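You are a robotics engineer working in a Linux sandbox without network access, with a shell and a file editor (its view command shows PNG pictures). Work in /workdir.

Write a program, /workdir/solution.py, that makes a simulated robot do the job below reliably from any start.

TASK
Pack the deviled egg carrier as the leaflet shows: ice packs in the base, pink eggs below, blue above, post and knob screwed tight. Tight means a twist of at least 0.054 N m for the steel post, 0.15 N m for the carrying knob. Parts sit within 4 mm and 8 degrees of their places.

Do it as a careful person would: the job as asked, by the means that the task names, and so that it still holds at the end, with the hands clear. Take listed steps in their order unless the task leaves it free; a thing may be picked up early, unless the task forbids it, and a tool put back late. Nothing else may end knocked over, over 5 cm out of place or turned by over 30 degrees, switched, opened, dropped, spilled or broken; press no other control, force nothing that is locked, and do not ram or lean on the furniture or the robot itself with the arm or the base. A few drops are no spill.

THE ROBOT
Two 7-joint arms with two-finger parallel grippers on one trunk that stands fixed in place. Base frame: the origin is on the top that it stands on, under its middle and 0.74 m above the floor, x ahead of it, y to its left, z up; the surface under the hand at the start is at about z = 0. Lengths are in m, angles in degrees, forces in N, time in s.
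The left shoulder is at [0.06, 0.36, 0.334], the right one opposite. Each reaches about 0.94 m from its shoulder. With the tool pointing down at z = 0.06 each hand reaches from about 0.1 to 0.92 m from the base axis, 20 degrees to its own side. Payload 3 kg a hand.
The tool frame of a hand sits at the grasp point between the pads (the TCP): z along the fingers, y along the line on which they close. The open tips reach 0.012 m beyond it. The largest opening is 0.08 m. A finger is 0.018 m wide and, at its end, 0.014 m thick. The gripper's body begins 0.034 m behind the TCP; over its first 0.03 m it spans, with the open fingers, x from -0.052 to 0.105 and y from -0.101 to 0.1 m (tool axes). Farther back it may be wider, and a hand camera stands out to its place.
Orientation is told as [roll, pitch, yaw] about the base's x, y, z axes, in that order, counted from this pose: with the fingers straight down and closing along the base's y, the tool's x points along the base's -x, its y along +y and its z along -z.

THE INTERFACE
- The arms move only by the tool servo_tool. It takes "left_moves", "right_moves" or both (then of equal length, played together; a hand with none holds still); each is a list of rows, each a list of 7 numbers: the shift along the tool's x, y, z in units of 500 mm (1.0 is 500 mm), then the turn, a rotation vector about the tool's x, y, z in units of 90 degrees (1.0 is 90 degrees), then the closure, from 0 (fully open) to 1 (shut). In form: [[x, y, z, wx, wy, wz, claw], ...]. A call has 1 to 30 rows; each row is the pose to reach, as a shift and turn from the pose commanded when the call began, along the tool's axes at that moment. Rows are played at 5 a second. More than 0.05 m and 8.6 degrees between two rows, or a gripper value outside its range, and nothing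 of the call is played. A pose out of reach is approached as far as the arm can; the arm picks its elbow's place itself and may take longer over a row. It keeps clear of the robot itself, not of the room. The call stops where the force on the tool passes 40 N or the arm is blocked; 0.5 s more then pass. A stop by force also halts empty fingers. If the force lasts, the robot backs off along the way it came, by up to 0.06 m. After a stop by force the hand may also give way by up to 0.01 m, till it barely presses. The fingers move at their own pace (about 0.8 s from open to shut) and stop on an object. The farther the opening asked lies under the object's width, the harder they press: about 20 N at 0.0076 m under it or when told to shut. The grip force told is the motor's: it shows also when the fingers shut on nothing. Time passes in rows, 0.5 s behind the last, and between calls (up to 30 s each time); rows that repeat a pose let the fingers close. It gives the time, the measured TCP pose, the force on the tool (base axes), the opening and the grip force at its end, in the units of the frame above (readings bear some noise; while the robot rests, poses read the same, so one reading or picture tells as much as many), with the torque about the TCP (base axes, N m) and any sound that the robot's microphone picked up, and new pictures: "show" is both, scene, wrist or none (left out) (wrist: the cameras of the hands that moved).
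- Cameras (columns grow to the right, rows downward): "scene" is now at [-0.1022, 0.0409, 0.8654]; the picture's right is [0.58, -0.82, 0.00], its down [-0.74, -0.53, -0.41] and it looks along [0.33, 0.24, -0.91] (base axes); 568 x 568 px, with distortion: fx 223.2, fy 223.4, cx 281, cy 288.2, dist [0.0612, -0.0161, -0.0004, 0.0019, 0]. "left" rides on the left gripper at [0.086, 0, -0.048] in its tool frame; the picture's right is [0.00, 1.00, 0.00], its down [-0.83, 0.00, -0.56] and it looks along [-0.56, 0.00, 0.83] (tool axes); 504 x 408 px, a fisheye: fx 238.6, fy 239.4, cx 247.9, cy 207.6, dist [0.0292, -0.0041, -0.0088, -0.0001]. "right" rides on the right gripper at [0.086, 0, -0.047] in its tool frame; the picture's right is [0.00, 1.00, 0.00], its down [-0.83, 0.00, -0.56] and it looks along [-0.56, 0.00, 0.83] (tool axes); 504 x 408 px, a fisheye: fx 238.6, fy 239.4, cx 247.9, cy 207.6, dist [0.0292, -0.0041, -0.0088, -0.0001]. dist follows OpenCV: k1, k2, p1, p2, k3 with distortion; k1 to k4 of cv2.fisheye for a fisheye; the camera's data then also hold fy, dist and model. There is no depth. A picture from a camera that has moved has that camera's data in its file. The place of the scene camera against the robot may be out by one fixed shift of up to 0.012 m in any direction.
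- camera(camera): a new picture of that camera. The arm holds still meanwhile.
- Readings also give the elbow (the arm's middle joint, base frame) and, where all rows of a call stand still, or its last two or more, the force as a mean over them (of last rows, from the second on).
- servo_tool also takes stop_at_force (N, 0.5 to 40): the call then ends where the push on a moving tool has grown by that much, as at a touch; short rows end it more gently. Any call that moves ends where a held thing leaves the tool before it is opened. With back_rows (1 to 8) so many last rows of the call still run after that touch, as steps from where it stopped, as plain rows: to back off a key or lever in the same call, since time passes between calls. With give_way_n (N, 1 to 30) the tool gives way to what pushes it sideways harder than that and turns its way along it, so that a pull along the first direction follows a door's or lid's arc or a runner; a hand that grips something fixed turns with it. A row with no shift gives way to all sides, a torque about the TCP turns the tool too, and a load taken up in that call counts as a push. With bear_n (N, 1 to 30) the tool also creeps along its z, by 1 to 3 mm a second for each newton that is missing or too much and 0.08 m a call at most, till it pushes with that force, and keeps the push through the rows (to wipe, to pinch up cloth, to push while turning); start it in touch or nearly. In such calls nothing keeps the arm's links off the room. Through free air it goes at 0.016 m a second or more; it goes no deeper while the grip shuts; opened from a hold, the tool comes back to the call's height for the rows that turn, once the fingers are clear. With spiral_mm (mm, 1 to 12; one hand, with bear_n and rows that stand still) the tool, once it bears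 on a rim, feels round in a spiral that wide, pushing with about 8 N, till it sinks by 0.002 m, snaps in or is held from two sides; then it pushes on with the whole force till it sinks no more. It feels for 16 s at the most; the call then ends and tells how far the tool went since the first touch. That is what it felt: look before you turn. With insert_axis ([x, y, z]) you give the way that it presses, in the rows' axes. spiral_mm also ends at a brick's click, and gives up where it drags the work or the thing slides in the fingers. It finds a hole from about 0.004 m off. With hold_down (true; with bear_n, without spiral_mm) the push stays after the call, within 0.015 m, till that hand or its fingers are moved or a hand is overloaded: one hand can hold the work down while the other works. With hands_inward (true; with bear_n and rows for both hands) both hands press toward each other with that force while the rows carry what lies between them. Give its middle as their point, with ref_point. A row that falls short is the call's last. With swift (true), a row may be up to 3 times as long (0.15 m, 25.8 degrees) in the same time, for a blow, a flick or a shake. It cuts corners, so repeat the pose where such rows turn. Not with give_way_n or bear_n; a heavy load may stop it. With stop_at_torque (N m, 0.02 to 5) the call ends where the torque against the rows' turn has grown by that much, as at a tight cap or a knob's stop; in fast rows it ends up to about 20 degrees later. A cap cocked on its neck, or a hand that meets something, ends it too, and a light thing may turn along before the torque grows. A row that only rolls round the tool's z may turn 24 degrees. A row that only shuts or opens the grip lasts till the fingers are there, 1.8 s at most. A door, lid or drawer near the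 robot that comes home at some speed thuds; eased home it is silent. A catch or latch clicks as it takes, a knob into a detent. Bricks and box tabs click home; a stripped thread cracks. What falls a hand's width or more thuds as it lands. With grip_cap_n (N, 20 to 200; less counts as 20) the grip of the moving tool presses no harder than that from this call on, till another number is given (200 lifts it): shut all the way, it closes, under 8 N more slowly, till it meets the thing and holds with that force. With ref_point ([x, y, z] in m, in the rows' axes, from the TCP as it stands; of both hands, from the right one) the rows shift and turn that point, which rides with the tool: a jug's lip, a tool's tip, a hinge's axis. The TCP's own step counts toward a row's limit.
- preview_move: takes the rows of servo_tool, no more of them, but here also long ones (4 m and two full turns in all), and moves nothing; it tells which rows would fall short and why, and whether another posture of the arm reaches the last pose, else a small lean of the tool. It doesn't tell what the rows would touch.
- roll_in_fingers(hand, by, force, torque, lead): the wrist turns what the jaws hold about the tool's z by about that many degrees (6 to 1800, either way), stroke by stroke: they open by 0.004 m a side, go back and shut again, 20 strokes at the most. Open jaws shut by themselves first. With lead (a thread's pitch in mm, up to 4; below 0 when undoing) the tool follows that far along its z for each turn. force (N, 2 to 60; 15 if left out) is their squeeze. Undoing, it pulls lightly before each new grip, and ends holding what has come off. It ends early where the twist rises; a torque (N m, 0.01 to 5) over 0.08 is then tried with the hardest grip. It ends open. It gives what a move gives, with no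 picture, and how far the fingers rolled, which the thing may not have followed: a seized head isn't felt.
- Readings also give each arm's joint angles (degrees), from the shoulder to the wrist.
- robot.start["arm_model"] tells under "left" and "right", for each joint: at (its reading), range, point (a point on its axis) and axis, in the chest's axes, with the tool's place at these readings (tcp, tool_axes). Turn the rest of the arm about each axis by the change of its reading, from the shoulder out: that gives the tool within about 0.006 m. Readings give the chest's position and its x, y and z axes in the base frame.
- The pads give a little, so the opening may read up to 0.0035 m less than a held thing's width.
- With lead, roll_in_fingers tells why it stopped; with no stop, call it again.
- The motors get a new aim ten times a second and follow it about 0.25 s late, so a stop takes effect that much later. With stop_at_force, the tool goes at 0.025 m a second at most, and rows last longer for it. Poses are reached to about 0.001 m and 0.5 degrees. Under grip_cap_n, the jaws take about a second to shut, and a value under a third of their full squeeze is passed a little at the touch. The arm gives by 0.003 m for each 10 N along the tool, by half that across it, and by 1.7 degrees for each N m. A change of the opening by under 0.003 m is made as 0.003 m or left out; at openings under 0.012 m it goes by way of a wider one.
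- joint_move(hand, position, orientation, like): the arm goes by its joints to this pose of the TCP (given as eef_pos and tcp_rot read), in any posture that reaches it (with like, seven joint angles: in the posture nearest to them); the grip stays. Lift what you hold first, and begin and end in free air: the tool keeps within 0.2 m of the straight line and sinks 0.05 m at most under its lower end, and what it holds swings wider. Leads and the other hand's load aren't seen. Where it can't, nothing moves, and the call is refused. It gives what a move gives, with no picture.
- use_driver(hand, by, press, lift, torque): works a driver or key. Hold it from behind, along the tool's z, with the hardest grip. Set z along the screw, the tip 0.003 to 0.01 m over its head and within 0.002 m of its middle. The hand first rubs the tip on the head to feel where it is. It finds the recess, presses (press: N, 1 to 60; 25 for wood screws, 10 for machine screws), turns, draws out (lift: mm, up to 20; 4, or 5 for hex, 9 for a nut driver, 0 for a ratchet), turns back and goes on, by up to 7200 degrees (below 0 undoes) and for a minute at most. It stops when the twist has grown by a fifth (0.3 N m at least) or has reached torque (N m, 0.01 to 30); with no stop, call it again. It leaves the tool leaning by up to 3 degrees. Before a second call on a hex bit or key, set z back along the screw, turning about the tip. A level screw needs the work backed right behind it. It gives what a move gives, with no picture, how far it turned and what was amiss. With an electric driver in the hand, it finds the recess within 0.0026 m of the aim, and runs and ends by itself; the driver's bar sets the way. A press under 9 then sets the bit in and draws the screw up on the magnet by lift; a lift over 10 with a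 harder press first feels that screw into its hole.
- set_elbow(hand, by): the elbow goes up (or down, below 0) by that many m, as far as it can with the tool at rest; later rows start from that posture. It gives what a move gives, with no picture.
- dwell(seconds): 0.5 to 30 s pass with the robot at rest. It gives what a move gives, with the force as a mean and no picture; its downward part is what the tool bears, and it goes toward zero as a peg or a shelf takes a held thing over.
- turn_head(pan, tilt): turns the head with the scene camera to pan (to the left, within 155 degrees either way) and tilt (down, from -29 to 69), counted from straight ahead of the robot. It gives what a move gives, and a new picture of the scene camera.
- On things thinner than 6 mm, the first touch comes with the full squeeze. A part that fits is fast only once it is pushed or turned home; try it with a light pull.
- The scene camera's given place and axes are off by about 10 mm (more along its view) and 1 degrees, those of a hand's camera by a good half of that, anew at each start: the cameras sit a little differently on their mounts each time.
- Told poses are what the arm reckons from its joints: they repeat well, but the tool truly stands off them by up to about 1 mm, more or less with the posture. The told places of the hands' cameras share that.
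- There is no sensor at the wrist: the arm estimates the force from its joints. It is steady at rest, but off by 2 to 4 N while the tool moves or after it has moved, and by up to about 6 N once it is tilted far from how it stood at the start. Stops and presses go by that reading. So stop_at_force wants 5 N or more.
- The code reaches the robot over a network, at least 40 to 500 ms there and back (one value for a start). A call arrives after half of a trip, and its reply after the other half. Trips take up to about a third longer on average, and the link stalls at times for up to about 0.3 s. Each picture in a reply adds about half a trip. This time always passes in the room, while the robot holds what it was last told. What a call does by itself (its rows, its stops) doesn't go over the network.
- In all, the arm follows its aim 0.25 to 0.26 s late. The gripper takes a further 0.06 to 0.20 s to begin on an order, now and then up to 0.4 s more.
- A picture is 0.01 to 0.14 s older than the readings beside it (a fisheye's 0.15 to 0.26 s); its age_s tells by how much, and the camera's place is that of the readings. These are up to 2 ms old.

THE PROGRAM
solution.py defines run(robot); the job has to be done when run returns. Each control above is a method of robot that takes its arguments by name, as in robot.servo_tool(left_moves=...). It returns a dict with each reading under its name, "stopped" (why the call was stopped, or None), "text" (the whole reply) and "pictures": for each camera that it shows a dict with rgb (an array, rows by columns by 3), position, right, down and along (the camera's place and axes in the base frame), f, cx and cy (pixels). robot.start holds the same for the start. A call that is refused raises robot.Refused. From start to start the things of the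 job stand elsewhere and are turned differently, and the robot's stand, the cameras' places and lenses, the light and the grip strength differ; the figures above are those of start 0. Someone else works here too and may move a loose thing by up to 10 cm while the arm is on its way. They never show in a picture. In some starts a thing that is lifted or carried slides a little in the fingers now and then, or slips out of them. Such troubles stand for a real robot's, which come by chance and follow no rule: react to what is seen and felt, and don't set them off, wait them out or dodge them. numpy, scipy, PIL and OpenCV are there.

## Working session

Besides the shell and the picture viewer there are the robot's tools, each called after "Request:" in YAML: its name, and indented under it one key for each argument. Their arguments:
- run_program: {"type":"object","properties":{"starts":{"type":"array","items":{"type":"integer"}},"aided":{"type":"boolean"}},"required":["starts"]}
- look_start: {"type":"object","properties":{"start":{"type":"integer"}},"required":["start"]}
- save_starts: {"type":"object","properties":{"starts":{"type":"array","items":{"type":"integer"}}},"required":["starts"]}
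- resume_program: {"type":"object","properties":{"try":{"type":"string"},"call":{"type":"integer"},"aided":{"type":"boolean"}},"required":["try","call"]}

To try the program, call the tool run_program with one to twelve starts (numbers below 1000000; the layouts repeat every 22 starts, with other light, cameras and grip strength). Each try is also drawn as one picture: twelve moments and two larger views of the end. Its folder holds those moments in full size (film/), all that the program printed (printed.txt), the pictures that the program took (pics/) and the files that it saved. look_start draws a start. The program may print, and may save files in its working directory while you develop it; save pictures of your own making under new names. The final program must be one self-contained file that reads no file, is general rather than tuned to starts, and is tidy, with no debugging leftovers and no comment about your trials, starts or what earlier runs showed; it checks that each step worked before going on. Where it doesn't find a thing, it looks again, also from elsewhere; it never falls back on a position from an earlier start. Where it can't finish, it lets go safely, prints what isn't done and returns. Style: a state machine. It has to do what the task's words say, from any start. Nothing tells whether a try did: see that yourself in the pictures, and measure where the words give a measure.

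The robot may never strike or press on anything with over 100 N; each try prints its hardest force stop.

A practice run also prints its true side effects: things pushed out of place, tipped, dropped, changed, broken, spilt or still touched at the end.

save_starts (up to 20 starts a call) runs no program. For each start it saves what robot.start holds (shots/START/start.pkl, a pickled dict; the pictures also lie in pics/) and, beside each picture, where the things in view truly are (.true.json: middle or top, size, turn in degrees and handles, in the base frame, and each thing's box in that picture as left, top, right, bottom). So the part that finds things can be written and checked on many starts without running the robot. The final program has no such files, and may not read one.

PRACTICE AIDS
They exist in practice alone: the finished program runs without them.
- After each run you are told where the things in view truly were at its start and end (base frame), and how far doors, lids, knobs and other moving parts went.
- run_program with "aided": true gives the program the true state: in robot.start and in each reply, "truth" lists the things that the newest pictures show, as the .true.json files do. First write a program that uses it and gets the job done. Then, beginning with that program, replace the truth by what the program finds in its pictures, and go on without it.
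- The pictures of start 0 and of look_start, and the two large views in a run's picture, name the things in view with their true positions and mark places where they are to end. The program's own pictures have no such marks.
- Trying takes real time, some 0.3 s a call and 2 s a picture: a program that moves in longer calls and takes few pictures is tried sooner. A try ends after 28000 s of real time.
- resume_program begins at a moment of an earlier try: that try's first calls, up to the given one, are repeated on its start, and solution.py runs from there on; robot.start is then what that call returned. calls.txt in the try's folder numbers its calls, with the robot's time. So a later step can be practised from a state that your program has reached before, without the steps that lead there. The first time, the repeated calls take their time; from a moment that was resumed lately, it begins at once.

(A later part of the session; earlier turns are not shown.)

View /workdir/v/a.png

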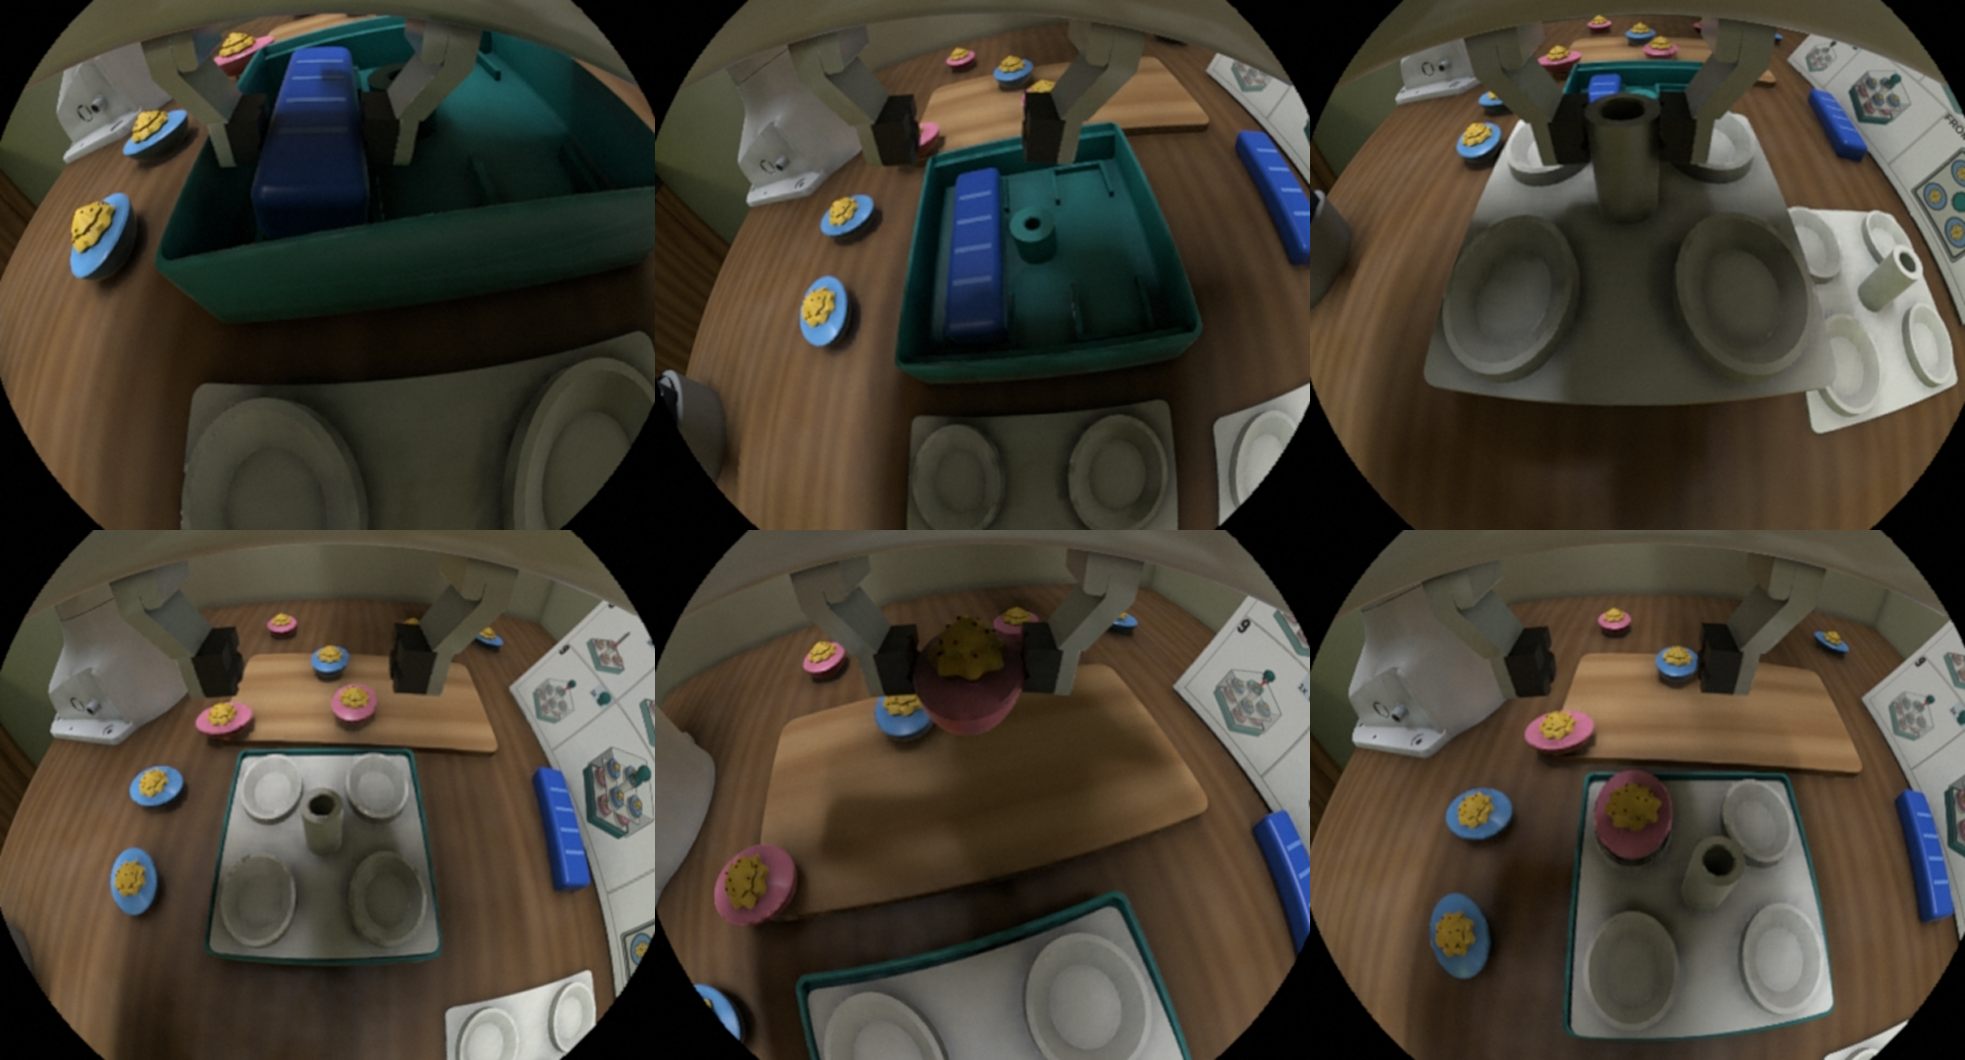

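```bash
cd /workdir; ls; ls dev runs; wc -l dev/*.py; cat dev/plib.py
```

```text
dev
pics
runs
shots
show_truth.py
solution.py
start0
up.py
v
dev:
ba0.py
cam.py
fix0.pkl
kin.py
kin_part.py
p1.py
p2.py
p3.py
p4.py
p5.py
p6.py
p7.py
plib.py

runs:
003_start1
004_start0
005_start0
006_start0
007_start18
008_start0
009_start0
010_start0
011_start18
   32 dev/ba0.py
   47 dev/cam.py
   48 dev/kin.py
   36 dev/kin_part.py
   27 dev/p1.py
   15 dev/p2.py
   24 dev/p3.py
   23 dev/p4.py
   30 dev/p5.py
   13 dev/p6.py
   50 dev/p7.py
   85 dev/plib.py
  430 total
import numpy as np, cv2, pickle, time, os
from scipy.spatial.transform import Rotation as Rot
R0=np.diag([-1.,1.,-1.])
def rpy(r,p,y): return Rot.from_euler('xyz',[r,p,y],degrees=True).as_matrix()@R0
def down(y): return rpy(0,0,y)
class Rig:
    def __init__(s,robot):
        s.r=robot; s.last=robot.start; s.claw={'left':0.,'right':0.}; s.n=0
        for h in s.claw:
            if s.last[h+'_grip_force']>2: s.claw[h]=1.
            else: s.claw[h]=float(np.clip(1-s.last[h+'_gripper_width']/.08,0,1))
    def pose(s,h): return np.array(s.last[h+'_eef_pos'],float), rpy(*s.last[h+'_tcp_rot'])
    def call(s,name,**k):
        r=getattr(s.r,name)(**k); s.last={**s.last,**r}; return s.last
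    def rows(s,h,way,step=.04,turn=8.):
        p0,Ra=s.pose(h); p,R=p0,Ra; out=[]
        for q,Q in way:
            q=np.array(q,float)
            rv=Rot.from_matrix(R.T@Q).as_rotvec()
            n=max(1,int(np.ceil(np.linalg.norm(q-p)/step)),int(np.ceil(np.degrees(np.linalg.norm(rv))/turn)))
            for i in range(1,n+1):
                out.append((p+(q-p)*i/n,R@Rot.from_rotvec(rv*i/n).as_matrix()))
            p,R=q,Q
        return out
    def go(s,h,p,R,step=.04,turn=8.,claw=None,hold=1,**k):
        if claw is not None: s.claw[h]=claw
        pts=s.rows(h,[(p,R)],step,turn); pts+= [pts[-1]]*hold
        while pts:
            p0,Ra=s.pose(h); n=20 if len(pts)>22 else len(pts)
            rows=[list(Ra.T@(q-p0)/.5)+list(Rot.from_matrix(Ra.T@Q).as_rotvec()/(np.pi/2))+[s.claw[h]] for q,Q in pts[:n]]
            pts=pts[n:]
            s.call('servo_tool',**{h+'_moves':[[float(x) for x in r] for r in rows]},**k)
            if s.last['stopped']: print('STOP',s.last['stopped']); break
        e=s.pose(h)[0]-p
        if np.linalg.norm(e)>.003: print('short',h,p,e)
        return s.last
    def grip(s,h,c,**k):
        s.claw[h]=c
        return s.call('servo_tool',**{h+'_moves':[[0,0,0,0,0,0,c]]},**k)
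    def snap(s,cam,tag):
        r=s.call('camera',camera=cam)
        pickle.dump(r,open(f'{tag}.pkl','wb'))
        cv2.imwrite(f'{tag}.png',r['pictures'][cam]['rgb'][...,::-1])
        return r
    def view(s,h,target,dist,yaw,pitch=0,tag='x'):
        R=down(yaw)@Rot.from_euler('y',pitch,degrees=True).as_matrix()
        c=np.array(target)-R@np.array([-.56,0,.83])*dist
        p=c-R@np.array([.086,0,-.048])
        s.go(h,p,R)
        return s.snap(h,tag)
def st(g,h,tag=''):
    l=g.last; print(tag,l['time'],l[h+'_eef_pos'],l[h+'_tcp_rot'],'F',l[h+'_ft_force'],'M',l[h+'_moment'],'w',l[h+'_gripper_width'],l[h+'_grip_force'],'|',l['stopped'],'|',[x for x in l['text'].split('\n') if not x.startswith(('left_','right_','chest','head','time','left joints','right joints','taken'))])
def tr(r,name):
    for t in r['truth']:
        if name in t['name']: print('   T',t['name'],t['centre'],t['yaw'],t['tilt'],t['foot_top_z'])
def W(w): return 1-w/.08
def off(c,yaw,x,y):
    a=np.radians(yaw); return np.array([c[0]+x*np.cos(a)-y*np.sin(a),c[1]+x*np.sin(a)+y*np.cos(a)])
def torpy(R): return [float(x) for x in Rot.from_matrix(R@R0).as_euler('xyz',degrees=True)]
def jm(g,h,q,like=True):
    P,F=fk(h,q); t=time.time(); t0=g.last['time']
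    try:
        g.call('joint_move',hand=h,position=[float(x) for x in P[-1]],orientation=torpy(F[-1]),like=[float(x) for x in q])
        l=g.last
        print('jm',np.round(q,1),'->',l[h+'_joint angles'],'err',np.round(g.pose(h)[0]-P[-1],4),'dt',round(l['time']-t0,1),'real',round(time.time()-t,1),l['stopped'],[x for x in l['text'].split('\n') if not x.startswith(('left_','right_','chest','head','time','left joints','right joints','taken'))])
        return True
    except g.r.Refused as e:
        print('jm REFUSED',np.round(q,1),e); return False
def near(h,p,R,q0,margin=2):
    Q=ik(h,np.array(p,float),R,1,margin); return Q[np.argmin(((Q-np.array(q0))**2).sum(1))]
def prev(g,h,way):
    p0,Ra=g.pose(h)
    rows=[[float(x) for x in list(Ra.T@(np.array(q)-p0)/.5)+list(Rot.from_matrix(Ra.T@Q).as_rotvec()/(np.pi/2))+[g.claw[h]]] for q,Q in way]
    r=g.r.preview_move(**{h+'_moves':rows}); print('  preview:',r['text']); return r
def plan(h,p,R,q7=None):
    Q=ik(h,np.array(p,float),R,.5,2); c=Q[:,2]**2+Q[:,4]**2; return Q[np.argmin(c)]
def Ry(a): return Rot.from_euler('y',a,degrees=True).as_matrix()
def Rx(a): return Rot.from_euler('x',a,degrees=True).as_matrix()
np.set_printoptions(precision=3,suppress=True,linewidth=200)
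def trn(r,p):
    t=min(r['truth'],key=lambda t:np.hypot(t['centre'][0]-p[0],t['centre'][1]-p[1])); print('   T',t['name'],t['centre'],t['size'],t['yaw'],t['tilt'],t['foot_top_z']); return t
def find(r,name,p=None):
    L=[t for t in r['truth'] if name in t['name']]
    t=min(L,key=lambda t:np.hypot(t['centre'][0]-p[0],t['centre'][1]-p[1])) if p is not None else L[0]
    return np.array(t['centre']),t['yaw']
```

```bash
cd /workdir; cat dev/kin_part.py; cat dev/p7.py; cat dev/cam.py; cat up.py; cat show_truth.py
```

```text
SH={'left':np.array([.06,.36,.334]),'right':np.array([.06,-.36,.334])}
SG={'left':np.array([-1,1,-1,1,-1,1,-1.]),'right':np.ones(7)}
LO=np.array([-164,-99,-164,6,-164,-33,-209.]);HI=np.array([164,99,164,174,164,179,119.])
def rz(a):
    c,s=np.cos(a),np.sin(a);M=np.zeros(np.shape(a)+(3,3));M[...,0,0]=c;M[...,0,1]=-s;M[...,1,0]=s;M[...,1,1]=c;M[...,2,2]=1;return M
def ry(a):
    c,s=np.cos(a),np.sin(a);M=np.zeros(np.shape(a)+(3,3));M[...,0,0]=c;M[...,0,2]=s;M[...,2,0]=-s;M[...,2,2]=c;M[...,1,1]=1;return M
OFF=np.array([[0,0,0],[0,0,0],[0,0,.316],[.0825,0,0],[-.0825,0,.384],[0,0,0],[-.088,0,0]])
def fk(h,q):
    q=np.radians(np.asarray(q,float)*SG[h]); R=np.broadcast_to(np.eye(3),q.shape[:-1]+(3,3)); p=np.broadcast_to(SH[h],q.shape[:-1]+(3,)); P=[];F=[]
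    for j in range(7):
        p=p+R@OFF[j]; R=R@(rz if j%2==0 else ry)(q[...,j]); P.append(p);F.append(R)
    P.append(p+R[...,2]*.207);F.append(R)
    return np.stack(P,-2),np.stack(F,-3)
def ik(h,p,R,step=3.,margin=0.,q7=None):
    if q7 is None: q7=np.arange(LO[6],HI[6]+.1,step)
    a7=np.radians(q7*SG[h][6])
    R6=R@rz(-a7); W=p-R[:,2]*.207+R6[...,0]*.088; v=W-SH[h]; d=np.linalg.norm(v,axis=1)
    l1,l2=np.hypot(.316,.0825),np.hypot(.384,.0825); b=np.arctan2(.0825,.316)+np.arctan2(.0825,.384)
    out=[]
    with np.errstate(invalid='ignore'):
        a4=np.pi+b-np.arccos((l1*l1+l2*l2-d*d)/(2*l1*l2))
        u3=np.array([.0825,0,.316])+ry(a4)@OFF[4]
        u4=np.einsum('nji,nj->ni',ry(a4),u3)
        v6=np.einsum('nji,nj->ni',R6,v)
        for s in (1,-1):
            a6=np.arctan2(-v6[:,0],v6[:,2])+s*np.arccos(u4[:,2]/np.hypot(v6[:,0],v6[:,2]))
            v5=np.einsum('nij,nj->ni',ry(a6),v6)
            a5=np.arctan2(-v5[:,1]*np.sign(u4[:,0]),v5[:,0]*np.sign(u4[:,0]))
            R3=R6@ry(-a6)@rz(-a5)@ry(-a4)
            for t in (1,-1):
                a2=t*np.arccos(np.clip(R3[:,2,2],-1,1)); a1=np.arctan2(t*R3[:,1,2],t*R3[:,0,2]); a3=np.arctan2(t*R3[:,2,1],-t*R3[:,2,0])
                q=np.degrees(np.stack([a1,a2,a3,a4,a5,a6,a7],1))*SG[h]
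                q[:,5]=(q[:,5]+90)%360-90
                out.append(q[((q>=LO+margin)&(q<=HI-margin)).all(1)])
    return np.vstack(out)
def run(robot):
    g=Rig(robot); h='right'
    jm(g,'left',plan('left',[.36,.45,.33],down(0)))
    jm(g,h,plan(h,[.38,.1,.25],down(90)))
    B=np.array([.297,.145]); by=90
    for k,(c,y,s,a) in enumerate([((.407,.127),94,-1,0),((.476,.16),83,1,-20)]):
        p=off(c,y,-.026,0); R=down(y)@Rx(-a)
        z=.022 if a==0 else .024
        P=np.array([*p,z]); P[:2]+=R[:2,2]*-(z-.012)
        g.go(h,P-R[:,2]*.07,R,claw=W(.046))
        g.go(h,P,R,step=.015); st(g,h,'at')
        g.grip(h,1); st(g,h,'grip')
        g.go(h,P-R[:,2]*.05,R,step=.02)
        g.go(h,[.4,.13,.09],down(90)); st(g,h,'lift')
        r=g.snap(h,f'ice{k}a'); trn(r,[.4,.15]); c,y=find(r,'ice',[.4,.15]); B,by=find(r,'base'); by%=180
        t,T=g.pose(h); O=Rot.from_euler('z',y%180,degrees=True).as_matrix()
        gp=O.T@(t-c); gR=O.T@T
        O=Rot.from_euler('z',by,degrees=True).as_matrix()@Rx(-15*s)
        C=np.array([*off(B,by,0,-s*.0358),.0099])+O[:,2]*.01
        P=C+O@gp; R=O@gR
        g.go(h,P+[0,0,.05],R); g.go(h,P+[0,0,.012],R,step=.01);st(g,h,'over')
        g.go(h,P+[0,0,-.002],R,step=.002,stop_at_force=5);st(g,h,f'down {P}')
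        r=g.snap(h,f'ice{k}b'); trn(r,C); tr(r,'base')
        g.grip(h,W(.034)); st(g,h,'open')
        g.go(h,P-R[:,2]*.08,R,step=.01);st(g,h,'up')
        r=g.snap(h,f'ice{k}c'); trn(r,C); tr(r,'base')
    B,by=find(r,'base'); by%=180
    p=[.287,-.019]; R=down(89)
    g.go(h,[*p,.1],R,claw=W(.05)); g.go(h,[*p,.038],R,step=.02); g.grip(h,1); st(g,h,'tray')
    g.go(h,[*p,.1],R); r=g.snap(h,'tray_a'); trn(r,p)
    R=down(by); g.go(h,[*B[:2],.1],R); g.go(h,[*B[:2],.078],R,step=.01)
    g.go(h,[*B[:2],.06],R,step=.002,stop_at_force=5); st(g,h,'down')
    g.grip(h,W(.05)); g.go(h,[*B[:2],.16],R); r=g.snap(h,'tray_b'); tr(r,'tray'); tr(r,'base')
    p=[.322,.285]; R=down(73)
    g.go(h,[*p,.1],R,claw=W(.054)); g.go(h,[*p,.03],R,step=.02); g.grip(h,W(.032)); st(g,h,'egg')
    g.go(h,[*p,.1],R); r=g.snap(h,'egg_a'); trn(r,p); st(g,h,'egg')
    q=off(B,by,.039,.036); R=down(by)
    g.go(h,[*q,.1],R); g.go(h,[*q,.055],R,step=.01); st(g,h,'egg down'); trn(g.snap(h,'egg_b'),q)
    g.grip(h,W(.048)); g.go(h,[*q,.14],R); trn(g.snap(h,'egg_c'),q)
    jm(g,h,plan(h,[.45,-.45,.35],down(0)))
    h='left'
    p=[.195,-.267]; R=down(-80)
    jm(g,h,plan(h,[.36,.1,.3],R))
    g.go(h,[*p,.2],R,claw=W(.04)); g.snap(h,'post_a'); g.go(h,[*p,.105],R,step=.02); g.grip(h,1); st(g,h,'post')
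    g.go(h,[*p,.2],R,step=.01); st(g,h,'post up'); tr(g.snap(h,'post_b'),'post')
    g.go(h,[.32,.0,.2],down(-60))
    R=down(-45)
    jm(g,h,plan(h,[*B[:2],.2],R)); r=g.snap(h,'post_c'); tr(r,'post'); tr(r,'base')
    g.go(h,[*B[:2],.18],R,step=.01)
    g.go(h,[*B[:2],.10],R,step=.004,stop_at_force=5); st(g,h,'post down'); r=g.snap(h,'post_d'); tr(r,'post'); tr(r,'base')
import numpy as np, cv2, pickle
from scipy.spatial.transform import Rotation as Rot
class View:
    def __init__(s,pic,fix=None):
        s.pic=pic; s.rgb=np.asarray(pic['rgb']); s.p0=np.array(pic['position'],float)
        s.R0=Rot.from_matrix(np.array([pic['right'],pic['down'],pic['along']],float).T).as_matrix()
        s.f=np.array([pic['f'],pic['fy']]); s.c=np.array([pic['cx'],pic['cy']]); s.k=np.array(pic['dist'],float); s.fish=pic['model']=='fisheye'
        s.set(np.zeros(6) if fix is None else fix)
    def set(s,fix):
        s.p=s.p0+s.R0@fix[:3]; s.R=s.R0@Rot.from_rotvec(fix[3:]).as_matrix()
    def project(s,P):
        X=(np.asarray(P,float)-s.p)@s.R; k=s.k
        if s.fish:
            r=np.hypot(X[...,0],X[...,1])+1e-12; t=np.arctan2(r,X[...,2]); t2=np.minimum(t,1.45)**2
            return X[...,:2]*(t*(1+t2*(k[0]+t2*(k[1]+t2*(k[2]+t2*k[3]))))/r)[...,None]*s.f+s.c
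        x,y=X[...,0]/X[...,2],X[...,1]/X[...,2]; r2=x*x+y*y; g=1+r2*(k[0]+r2*(k[1]+r2*k[4]))
        return np.stack([x*g+2*k[2]*x*y+k[3]*(r2+2*x*x),y*g+k[2]*(r2+2*y*y)+2*k[3]*x*y],-1)*s.f+s.c
    def ray(s,uv):
        d=(np.asarray(uv,float)-s.c)/s.f; k=s.k
        if s.fish:
            td=np.linalg.norm(d,axis=-1)+1e-12; t=td.copy()
            for _ in range(8):
                t2=t*t; t=td/(1+t2*(k[0]+t2*(k[1]+t2*(k[2]+t2*k[3]))))
            X=np.concatenate([d*(np.sin(t)/td)[...,None],np.cos(t)[...,None]],-1)
        else:
            u=cv2.undistortPoints(d.reshape(-1,1,2),np.eye(3),k).reshape(d.shape); X=np.concatenate([u,np.ones(d.shape[:-1]+(1,))],-1); X/=np.linalg.norm(X,axis=-1,keepdims=True)
        return X@s.R.T
    def on(s,uv,z=0.):
        r=s.ray(uv); return s.p+r*((z-s.p[2])/r[...,2])[...,None]
def load(f,cam=None,fix=None):
    r=pickle.load(open(f,'rb')); p=r['pictures']; return View(p[cam] if cam else list(p.values())[0],fix)
def ortho(v,c,yaw,z,half,res):
    n=int(2*half/res); g=(np.arange(n)-(n-1)/2)*res; a=np.radians(yaw)
    X,Y=np.meshgrid(g,-g); P=np.stack([c[0]+X*np.cos(a)-Y*np.sin(a),c[1]+X*np.sin(a)+Y*np.cos(a),np.full_like(X,z)],-1)
    uv=v.project(P).astype(np.float32); return cv2.remap(v.rgb,uv[...,0],uv[...,1],cv2.INTER_CUBIC)
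def grid(im,half,res,step=.01):
    im=im.copy(); n=im.shape[0]
    for k in range(-int(half/step),int(half/step)+1):
        u=int(round((n-1)/2+k*step/res))
        for j in range(-int(half/step),int(half/step)+1):
            w=int(round((n-1)/2+j*step/res)); cv2.circle(im,(u,w),2 if k%5==0 and j%5==0 else 1,(255,0,0),-1)
    return im
def sheet(ims,out,cols=2):
    h=max(i.shape[0] for i in ims); w=max(i.shape[1] for i in ims); cols=min(cols,len(ims)); rows=-(-len(ims)//cols)
    o=np.zeros((h*rows,w*cols,3),np.uint8)
    for k,i in enumerate(ims): o[k//cols*h:k//cols*h+i.shape[0],k%cols*w:k%cols*w+i.shape[1]]=i
    cv2.imwrite(out,o[...,::-1])
import sys,cv2,numpy as np
# up.py out scale [crop x0 y0 x1 y1] files...
a=sys.argv[1:]
out=a[0]; s=float(a[1]); a=a[2:]
crop=None; rot=False; cols=2
while a[0] in('crop','rot','cols'):
    if a[0]=='crop': crop=list(map(int,a[1:5])); a=a[5:]
    elif a[0]=='rot': rot=True; a=a[1:]
    else: cols=int(a[1]); a=a[2:]
ims=[]
for f in a:
    im=cv2.imread(f)
    if crop: im=im[crop[1]:crop[3],crop[0]:crop[2]]
    if rot: im=im[::-1,::-1]
    ims.append(cv2.resize(im,None,fx=s,fy=s,interpolation=cv2.INTER_CUBIC))
h=max(i.shape[0] for i in ims); w=max(i.shape[1] for i in ims)
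cols=min(cols,len(ims)); rows=-(-len(ims)//cols)
o=np.zeros((h*rows,w*cols,3),np.uint8)
for k,i in enumerate(ims):
    o[k//cols*h:k//cols*h+i.shape[0],k%cols*w:k%cols*w+i.shape[1]]=i
cv2.imwrite(out,o)
import json,sys,pickle
for s in sys.argv[1:]:
    print('== start',s)
    seen={}
    for c in ('scene','left','right'):
        d=json.load(open(f'shots/{s}/pics/000_{c}.true.json'))
        for t in d['things']:
            seen[(t['name'],tuple(t['centre']))]=t
    for k,t in sorted(seen.items()):
        print('  ',t['name'],t['centre'],t['size'],t['yaw'],t['tilt'],t['foot_top_z'],{a:b for a,b in t.items() if a not in('name','centre','size','yaw','tilt','foot_top_z','box')} or '')
    st=pickle.load(open(f'shots/{s}/start.pkl','rb'))
    print('  ',st['left_eef_pos'],st['left_tcp_rot'],st['right_eef_pos'],st['right_tcp_rot'],st['pictures']['scene']['position'])
```

View /workdir/start0/pics/000_scene.png

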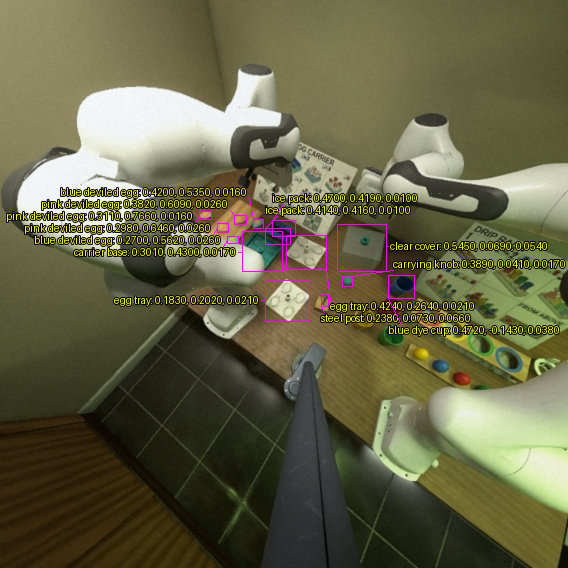

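```bash
cd /workdir; cat runs/011_start18/calls.txt | cut -c1-160; cat runs/011_start18/printed.txt | cut -c1-260; ls runs/011_start18; python3 show_truth.py 18
```

```text
1 1.9 s joint_move
2 4.4 s joint_move
3 6.3 s servo_tool
4 8.2 s servo_tool
5 9.7 s servo_tool
6 11.2 s servo_tool
7 12.2 s servo_tool
8 12.3 s camera
9 14.2 s servo_tool
10 15.8 s servo_tool
11 18.1 s servo_tool
12 18.2 s camera
13 19.6 s servo_tool
14 22.2 s servo_tool
15 22.4 s camera
16 24.3 s servo_tool
17 26.2 s servo_tool
18 27.7 s servo_tool
19 29.1 s servo_tool
20 30.6 s servo_tool
21 30.8 s camera
22 32.7 s servo_tool
23 34.3 s servo_tool
24 36.8 s servo_tool
25 36.9 s camera
26 38.2 s servo_tool
27 40.9 s servo_tool
28 41.1 s camera
29 42.8 s servo_tool
30 44.5 s servo_tool
31 45.7 s servo_tool
32 47.0 s servo_tool
33 47.1 s camera
34 49.0 s servo_tool
35 50.5 s servo_tool
36 52.4 s servo_tool
37 53.5 s servo_tool
38 54.9 s servo_tool
39 55.1 s camera
40 56.8 s servo_tool
41 58.4 s servo_tool
42 59.5 s servo_tool
43 60.7 s servo_tool
44 60.9 s camera
45 62.6 s servo_tool
46 64.4 s servo_tool
47 64.6 s camera
48 65.9 s servo_tool
49 67.5 s servo_tool
50 67.6 s camera
51 71.0 s joint_move
52 73.5 s joint_move
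53 76.1 s servo_tool
54 76.3 s camera
55 77.2 s servo_tool
56 78.5 s servo_tool
57 79.3 s servo_tool
58 79.4 s camera
59 81.5 s servo_tool
60 83.0 s joint_move
61 83.2 s camera
62 84.7 s servo_tool
63 89.7 s servo_tool
64 89.9 s camera
jm [-16.4 -43.7  -0.3 158.   -0.2  65.8 -16.5] -> [-15.8, -43.8, -0.8, 158.1, -0.7, 65.8, -15.9] err [-0.    -0.001 -0.001] dt 1.9 real 1.3 None []
jm [ 56.6   7.5  -1.5 121.8   0.2  50.7 -35. ] -> [52.5, 7.5, 2.9, 121.8, -0.8, 50.8, -34.3] err [-0.001  0.     0.   ] dt 2.5 real 1.7 None []
at 8.2 [0.4087, 0.1017, 0.0215] [-0.1, -0.1, 94.0] F [1.1, 0.8, -1.8] M [-0.12, 0.18, 0.04] w 0.046 0.0 | None | []
grip 9.7 [0.4088, 0.1015, 0.0214] [0.4, -0.1, 94.0] F [0.6, 0.5, -1.6] M [-0.06, 0.2, -0.04] w 0.0293 42.0 | None | []
lift 12.2 [0.3996, 0.1306, 0.0898] [-0.3, 0.0, 89.9] F [0.8, 0.4, -3.0] M [-0.02, 0.11, -0.13] w 0.0293 42.0 | None | []
   T ice pack [0.4, 0.156, 0.078] [0.114, 0.03, 0.02] -90.0 1 [0.068, 0.089]
over 15.8 [0.2667, 0.1195, 0.043] [14.7, 0.1, 89.6] F [0.8, 1.4, -2.4] M [-0.23, 0.19, 0.25] w 0.0293 41.7 | None | []
down [0.266 0.12  0.031] 18.1 [0.2671, 0.1199, 0.0304] [14.6, -0.2, 90.1] F [1.1, 0.6, 0.3] M [0.07, 0.22, 0.09] w 0.0293 42.3 | None | []
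   T ice pack [0.264, 0.146, 0.019] [0.114, 0.03, 0.02] -90.0 14 [0.006, 0.033]
   T carrier base [0.297, 0.145, 0.017] -90.0 0 [0.0, 0.034]
open 19.6 [0.2663, 0.1193, 0.0293] [14.6, -0.2, 90.1] F [1.3, 1.1, -1.8] M [-0.11, 0.24, 0.05] w 0.0342 0.1 | None | []
up 22.2 [0.2874, 0.1204, 0.1081] [14.6, 0.3, 90.1] F [0.2, 1.1, -1.0] M [-0.16, 0.1, -0.06] w 0.0342 0.0 | None | []
   T ice pack [0.263, 0.146, 0.016] [0.114, 0.03, 0.02] -90.0 0 [0.006, 0.026]
   T carrier base [0.296, 0.145, 0.017] -90.0 0 [0.0, 0.034]
short right [0.469 0.135 0.024] [-0.     0.001  0.003]
at 26.2 [0.4687, 0.1356, 0.0275] [-18.7, 0.0, 83.1] F [1.1, -1.0, 9.1] M [-0.01, 1.2, 0.12] w 0.0462 0.1 | None | []
grip 27.7 [0.4691, 0.1364, 0.0295] [-19.8, 0.0, 83.3] F [-0.6, -0.2, 12.5] M [-0.24, 0.49, -0.04] w 0.0 32.7 | None | []
short right [0.452 0.137 0.071] [-0.001 -0.002 -0.006]
lift 30.6 [0.4007, 0.1306, 0.0899] [-0.2, 0.2, 90.1] F [1.7, 0.1, -1.8] M [-0.12, 0.38, -0.04] w 0.0 32.5 | None | []
   T ice pack [0.497, 0.159, 0.01] [0.114, 0.03, 0.02] -98.0 0 [0.0, 0.02]
over 34.3 [0.2203, 0.1019, 0.0856] [-15.2, 2.2, 97.8] F [0.2, -0.2, -0.4] M [-0.01, 0.09, 0.1] w 0.0 32.2 | None | []
down [0.22  0.102 0.073] 36.8 [0.2204, 0.103, 0.0711] [-15.2, 2.7, 97.8] F [0.4, -0.1, 0.5] M [-0.04, 0.19, 0.18] w 0.0 32.1 | None | []
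   T carrier base [0.296, 0.144, 0.017] [0.15, 0.134, 0.034] -90.0 0 [0.0, 0.034]
   T carrier base [0.296, 0.144, 0.017] -90.0 0 [0.0, 0.034]
open 38.2 [0.2204, 0.1029, 0.0712] [-15.2, 2.7, 97.8] F [0.3, 0.0, 0.5] M [-0.06, 0.16, 0.16] w 0.034 0.0 | None | []
up 40.9 [0.1994, 0.1022, 0.1498] [-15.2, 2.1, 97.8] F [1.0, 0.6, 0.2] M [-0.14, 0.14, -0.08] w 0.034 0.1 | None | []
   T carrier base [0.296, 0.144, 0.017] [0.15, 0.134, 0.034] -90.0 0 [0.0, 0.034]
   T carrier base [0.296, 0.144, 0.017] -90.0 0 [0.0, 0.034]
tray 45.7 [0.2868, -0.0187, 0.0382] [0.1, -0.1, 89.2] F [1.8, 0.6, 0.4] M [-0.1, 0.21, 0.06] w 0.0215 42.0 | None | []
   T egg tray [0.288, -0.019, 0.083] [0.142, 0.126, 0.042] -91.0 0 [0.061, 0.105]
STOP stopped in row 7 (right hand): the force on the tool changed by as much as was asked; the commanded pose now lies on the row's line, as far along as the tool got
short right [np.float64(0.296), np.float64(0.144), 0.06] [-0.     0.     0.009]
down 52.4 [0.2959, 0.1444, 0.069] [0.0, 0.3, 90.1] F [0.0, -1.4, 0.2] M [0.05, 0.15, 0.05] w 0.0215 42.0 | stopped in row 7 (right hand): the force on the tool changed by as much as was asked; the commanded pose now lies on the row's line, as far along as the 
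   T egg tray [0.296, 0.144, 0.052] -90.0 2 [0.028, 0.076]
   T egg tray [0.435, -0.035, 0.021] -90.0 0 [0.0, 0.042]
   T carrier base [0.296, 0.144, 0.017] -90.0 0 [0.0, 0.034]
egg 59.5 [0.3217, 0.2852, 0.03] [0.0, -0.3, 73.2] F [1.4, -0.8, -0.7] M [0.15, 0.24, 0.11] w 0.0329 4.9 | None | []
   T pink deviled egg [0.323, 0.285, 0.095] [0.054, 0.041, 0.031] -107.0 1 [0.08, 0.111]
egg 60.7 [0.3226, 0.2854, 0.0999] [0.2, 0.2, 72.7] F [0.3, 0.8, -0.1] M [-0.14, 0.14, -0.03] w 0.0329 5.4 | None | []
egg down 64.4 [0.2604, 0.1828, 0.0549] [0.1, 0.1, 90.0] F [0.1, -0.4, 0.0] M [-0.08, 0.1, -0.03] w 0.0329 5.2 | None | []
   T pink deviled egg [0.261, 0.183, 0.05] [0.054, 0.041, 0.031] -90.0 0 [0.034, 0.066]
   T pink deviled egg [0.261, 0.183, 0.048] [0.054, 0.041, 0.031] -90.0 2 [0.031, 0.064]
jm [-13.  -26.7   0.  143.1   0.   63.7 -13. ] -> [-12.6, -26.6, -0.4, 143.0, -0.1, 63.8, -13.0] err [-0. -0. -0.] dt 3.5 real 3.1 None []
jm [ 41.1 -24.2  -0.2 148.6  -0.1  55.6 -39. ] -> [40.4, -24.1, 0.6, 148.6, 0.1, 55.7, -39.3] err [-0. -0. -0.] dt 2.5 real 2.5 None []
short left [0.195, -0.267, 0.2] [0.025 0.052 0.016]
short left [0.195, -0.267, 0.105] [0.025 0.051 0.108]
post 78.5 [0.2196, -0.2157, 0.213] [-0.1, -0.3, -79.9] F [-0.6, -0.5, 1.4] M [0.09, -0.01, 0.14] w 0.0 32.3 | None | []
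short left [0.195, -0.267, 0.2] [0.025 0.051 0.013]
post up 79.3 [0.2196, -0.2157, 0.2131] [-0.1, -0.3, -79.9] F [-0.7, -0.4, 1.5] M [0.08, -0.04, 0.13] w 0.0 32.1 | None | ['left hand out of reach, approached as far as the arm can: row 1 (row 1: the arm would meet the other arm; short by 0.01 m and 0.0 degrees
   T steel post [0.195, -0.267, 0.066] -83.0 0 [0.004, 0.127]
jm [ 42.5 -27.9  -0.1 168.6  -0.   39.3  -2.5] -> [41.5, -28.2, 1.2, 168.8, 1.0, 39.2, -3.1] err [-0.  0.  0.] dt 1.5 real 1.7 None []
   T steel post [0.195, -0.267, 0.066] -83.0 0 [0.004, 0.127]
   T carrier base [0.296, 0.144, 0.017] -90.0 0 [0.0, 0.034]
post down 89.7 [0.2962, 0.1441, 0.0997] [0.0, 0.2, -45.4] F [2.0, 0.4, -0.2] M [-0.02, 0.15, 0.1] w 0.0 32.8 | None | []
   T steel post [0.195, -0.267, 0.066] -83.0 0 [0.004, 0.127]
   T carrier base [0.296, 0.144, 0.017] -90.0 0 [0.0, 0.034]
calls.txt
egg_a.pkl
egg_a.png
egg_b.pkl
egg_b.png
egg_c.pkl
egg_c.png
film
film.png
ice0a.pkl
ice0a.png
ice0b.pkl
ice0b.png
ice0c.pkl
ice0c.png
ice1a.pkl
ice1a.png
ice1b.pkl
ice1b.png
ice1c.pkl
ice1c.png
pics
post_a.pkl
post_a.png
post_b.pkl
post_b.png
post_c.pkl
post_c.png
post_d.pkl
post_d.png
printed.txt
solution.py
tray_a.pkl
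tray_a.png
tray_b.pkl
tray_b.png
== start 18
   blue deviled egg [0.15, 0.199, 0.016] [0.054, 0.041, 0.031] -3.0 0 [0.0, 0.031] 
   blue deviled egg [0.156, 0.115, 0.016] [0.054, 0.041, 0.031] -62.0 0 [0.0, 0.031] 
   blue deviled egg [0.299, 0.36, 0.026] [0.054, 0.041, 0.031] -102.0 0 [0.01, 0.041] 
   blue deviled egg [0.529, 0.466, 0.016] [0.054, 0.041, 0.031] 138.0 0 [0.0, 0.031] 
   carrier base [0.297, 0.145, 0.017] [0.15, 0.134, 0.034] -90.0 0 [0.0, 0.034] 
   carrying knob [0.325, -0.229, 0.017] [0.038, 0.038, 0.033] 109.0 0 [0.0, 0.033] 
   clear cover [0.503, -0.257, 0.054] [0.158, 0.142, 0.107] 87.0 0 [0.0, 0.107] 
   egg tray [0.287, -0.019, 0.021] [0.142, 0.126, 0.042] -91.0 0 [0.0, 0.042] 
   egg tray [0.435, -0.035, 0.021] [0.142, 0.126, 0.042] -90.0 0 [0.0, 0.042] 
   ice pack [0.407, 0.127, 0.01] [0.114, 0.03, 0.02] -86.0 0 [0.0, 0.02] 
   ice pack [0.476, 0.16, 0.01] [0.114, 0.03, 0.02] -97.0 0 [0.0, 0.02] 
   pink deviled egg [0.202, 0.267, 0.026] [0.054, 0.041, 0.031] -174.0 0 [0.01, 0.041] 
   pink deviled egg [0.23, 0.478, 0.016] [0.054, 0.041, 0.031] -80.0 0 [0.0, 0.031] 
   pink deviled egg [0.322, 0.285, 0.026] [0.054, 0.041, 0.031] -107.0 0 [0.01, 0.041] 
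   pink deviled egg [0.414, 0.466, 0.016] [0.054, 0.041, 0.031] 43.0 0 [0.0, 0.031] 
   steel post [0.195, -0.267, 0.066] [0.012, 0.012, 0.123] -83.0 0 [0.004, 0.127] 
   [0.5349, 0.4242, 0.3461] [0.0, 0.1, 0.1] [0.6005, 0.0032, 0.3081] [0.0, 0.0, 0.0] [-0.0862  0.0112  0.8684]
```

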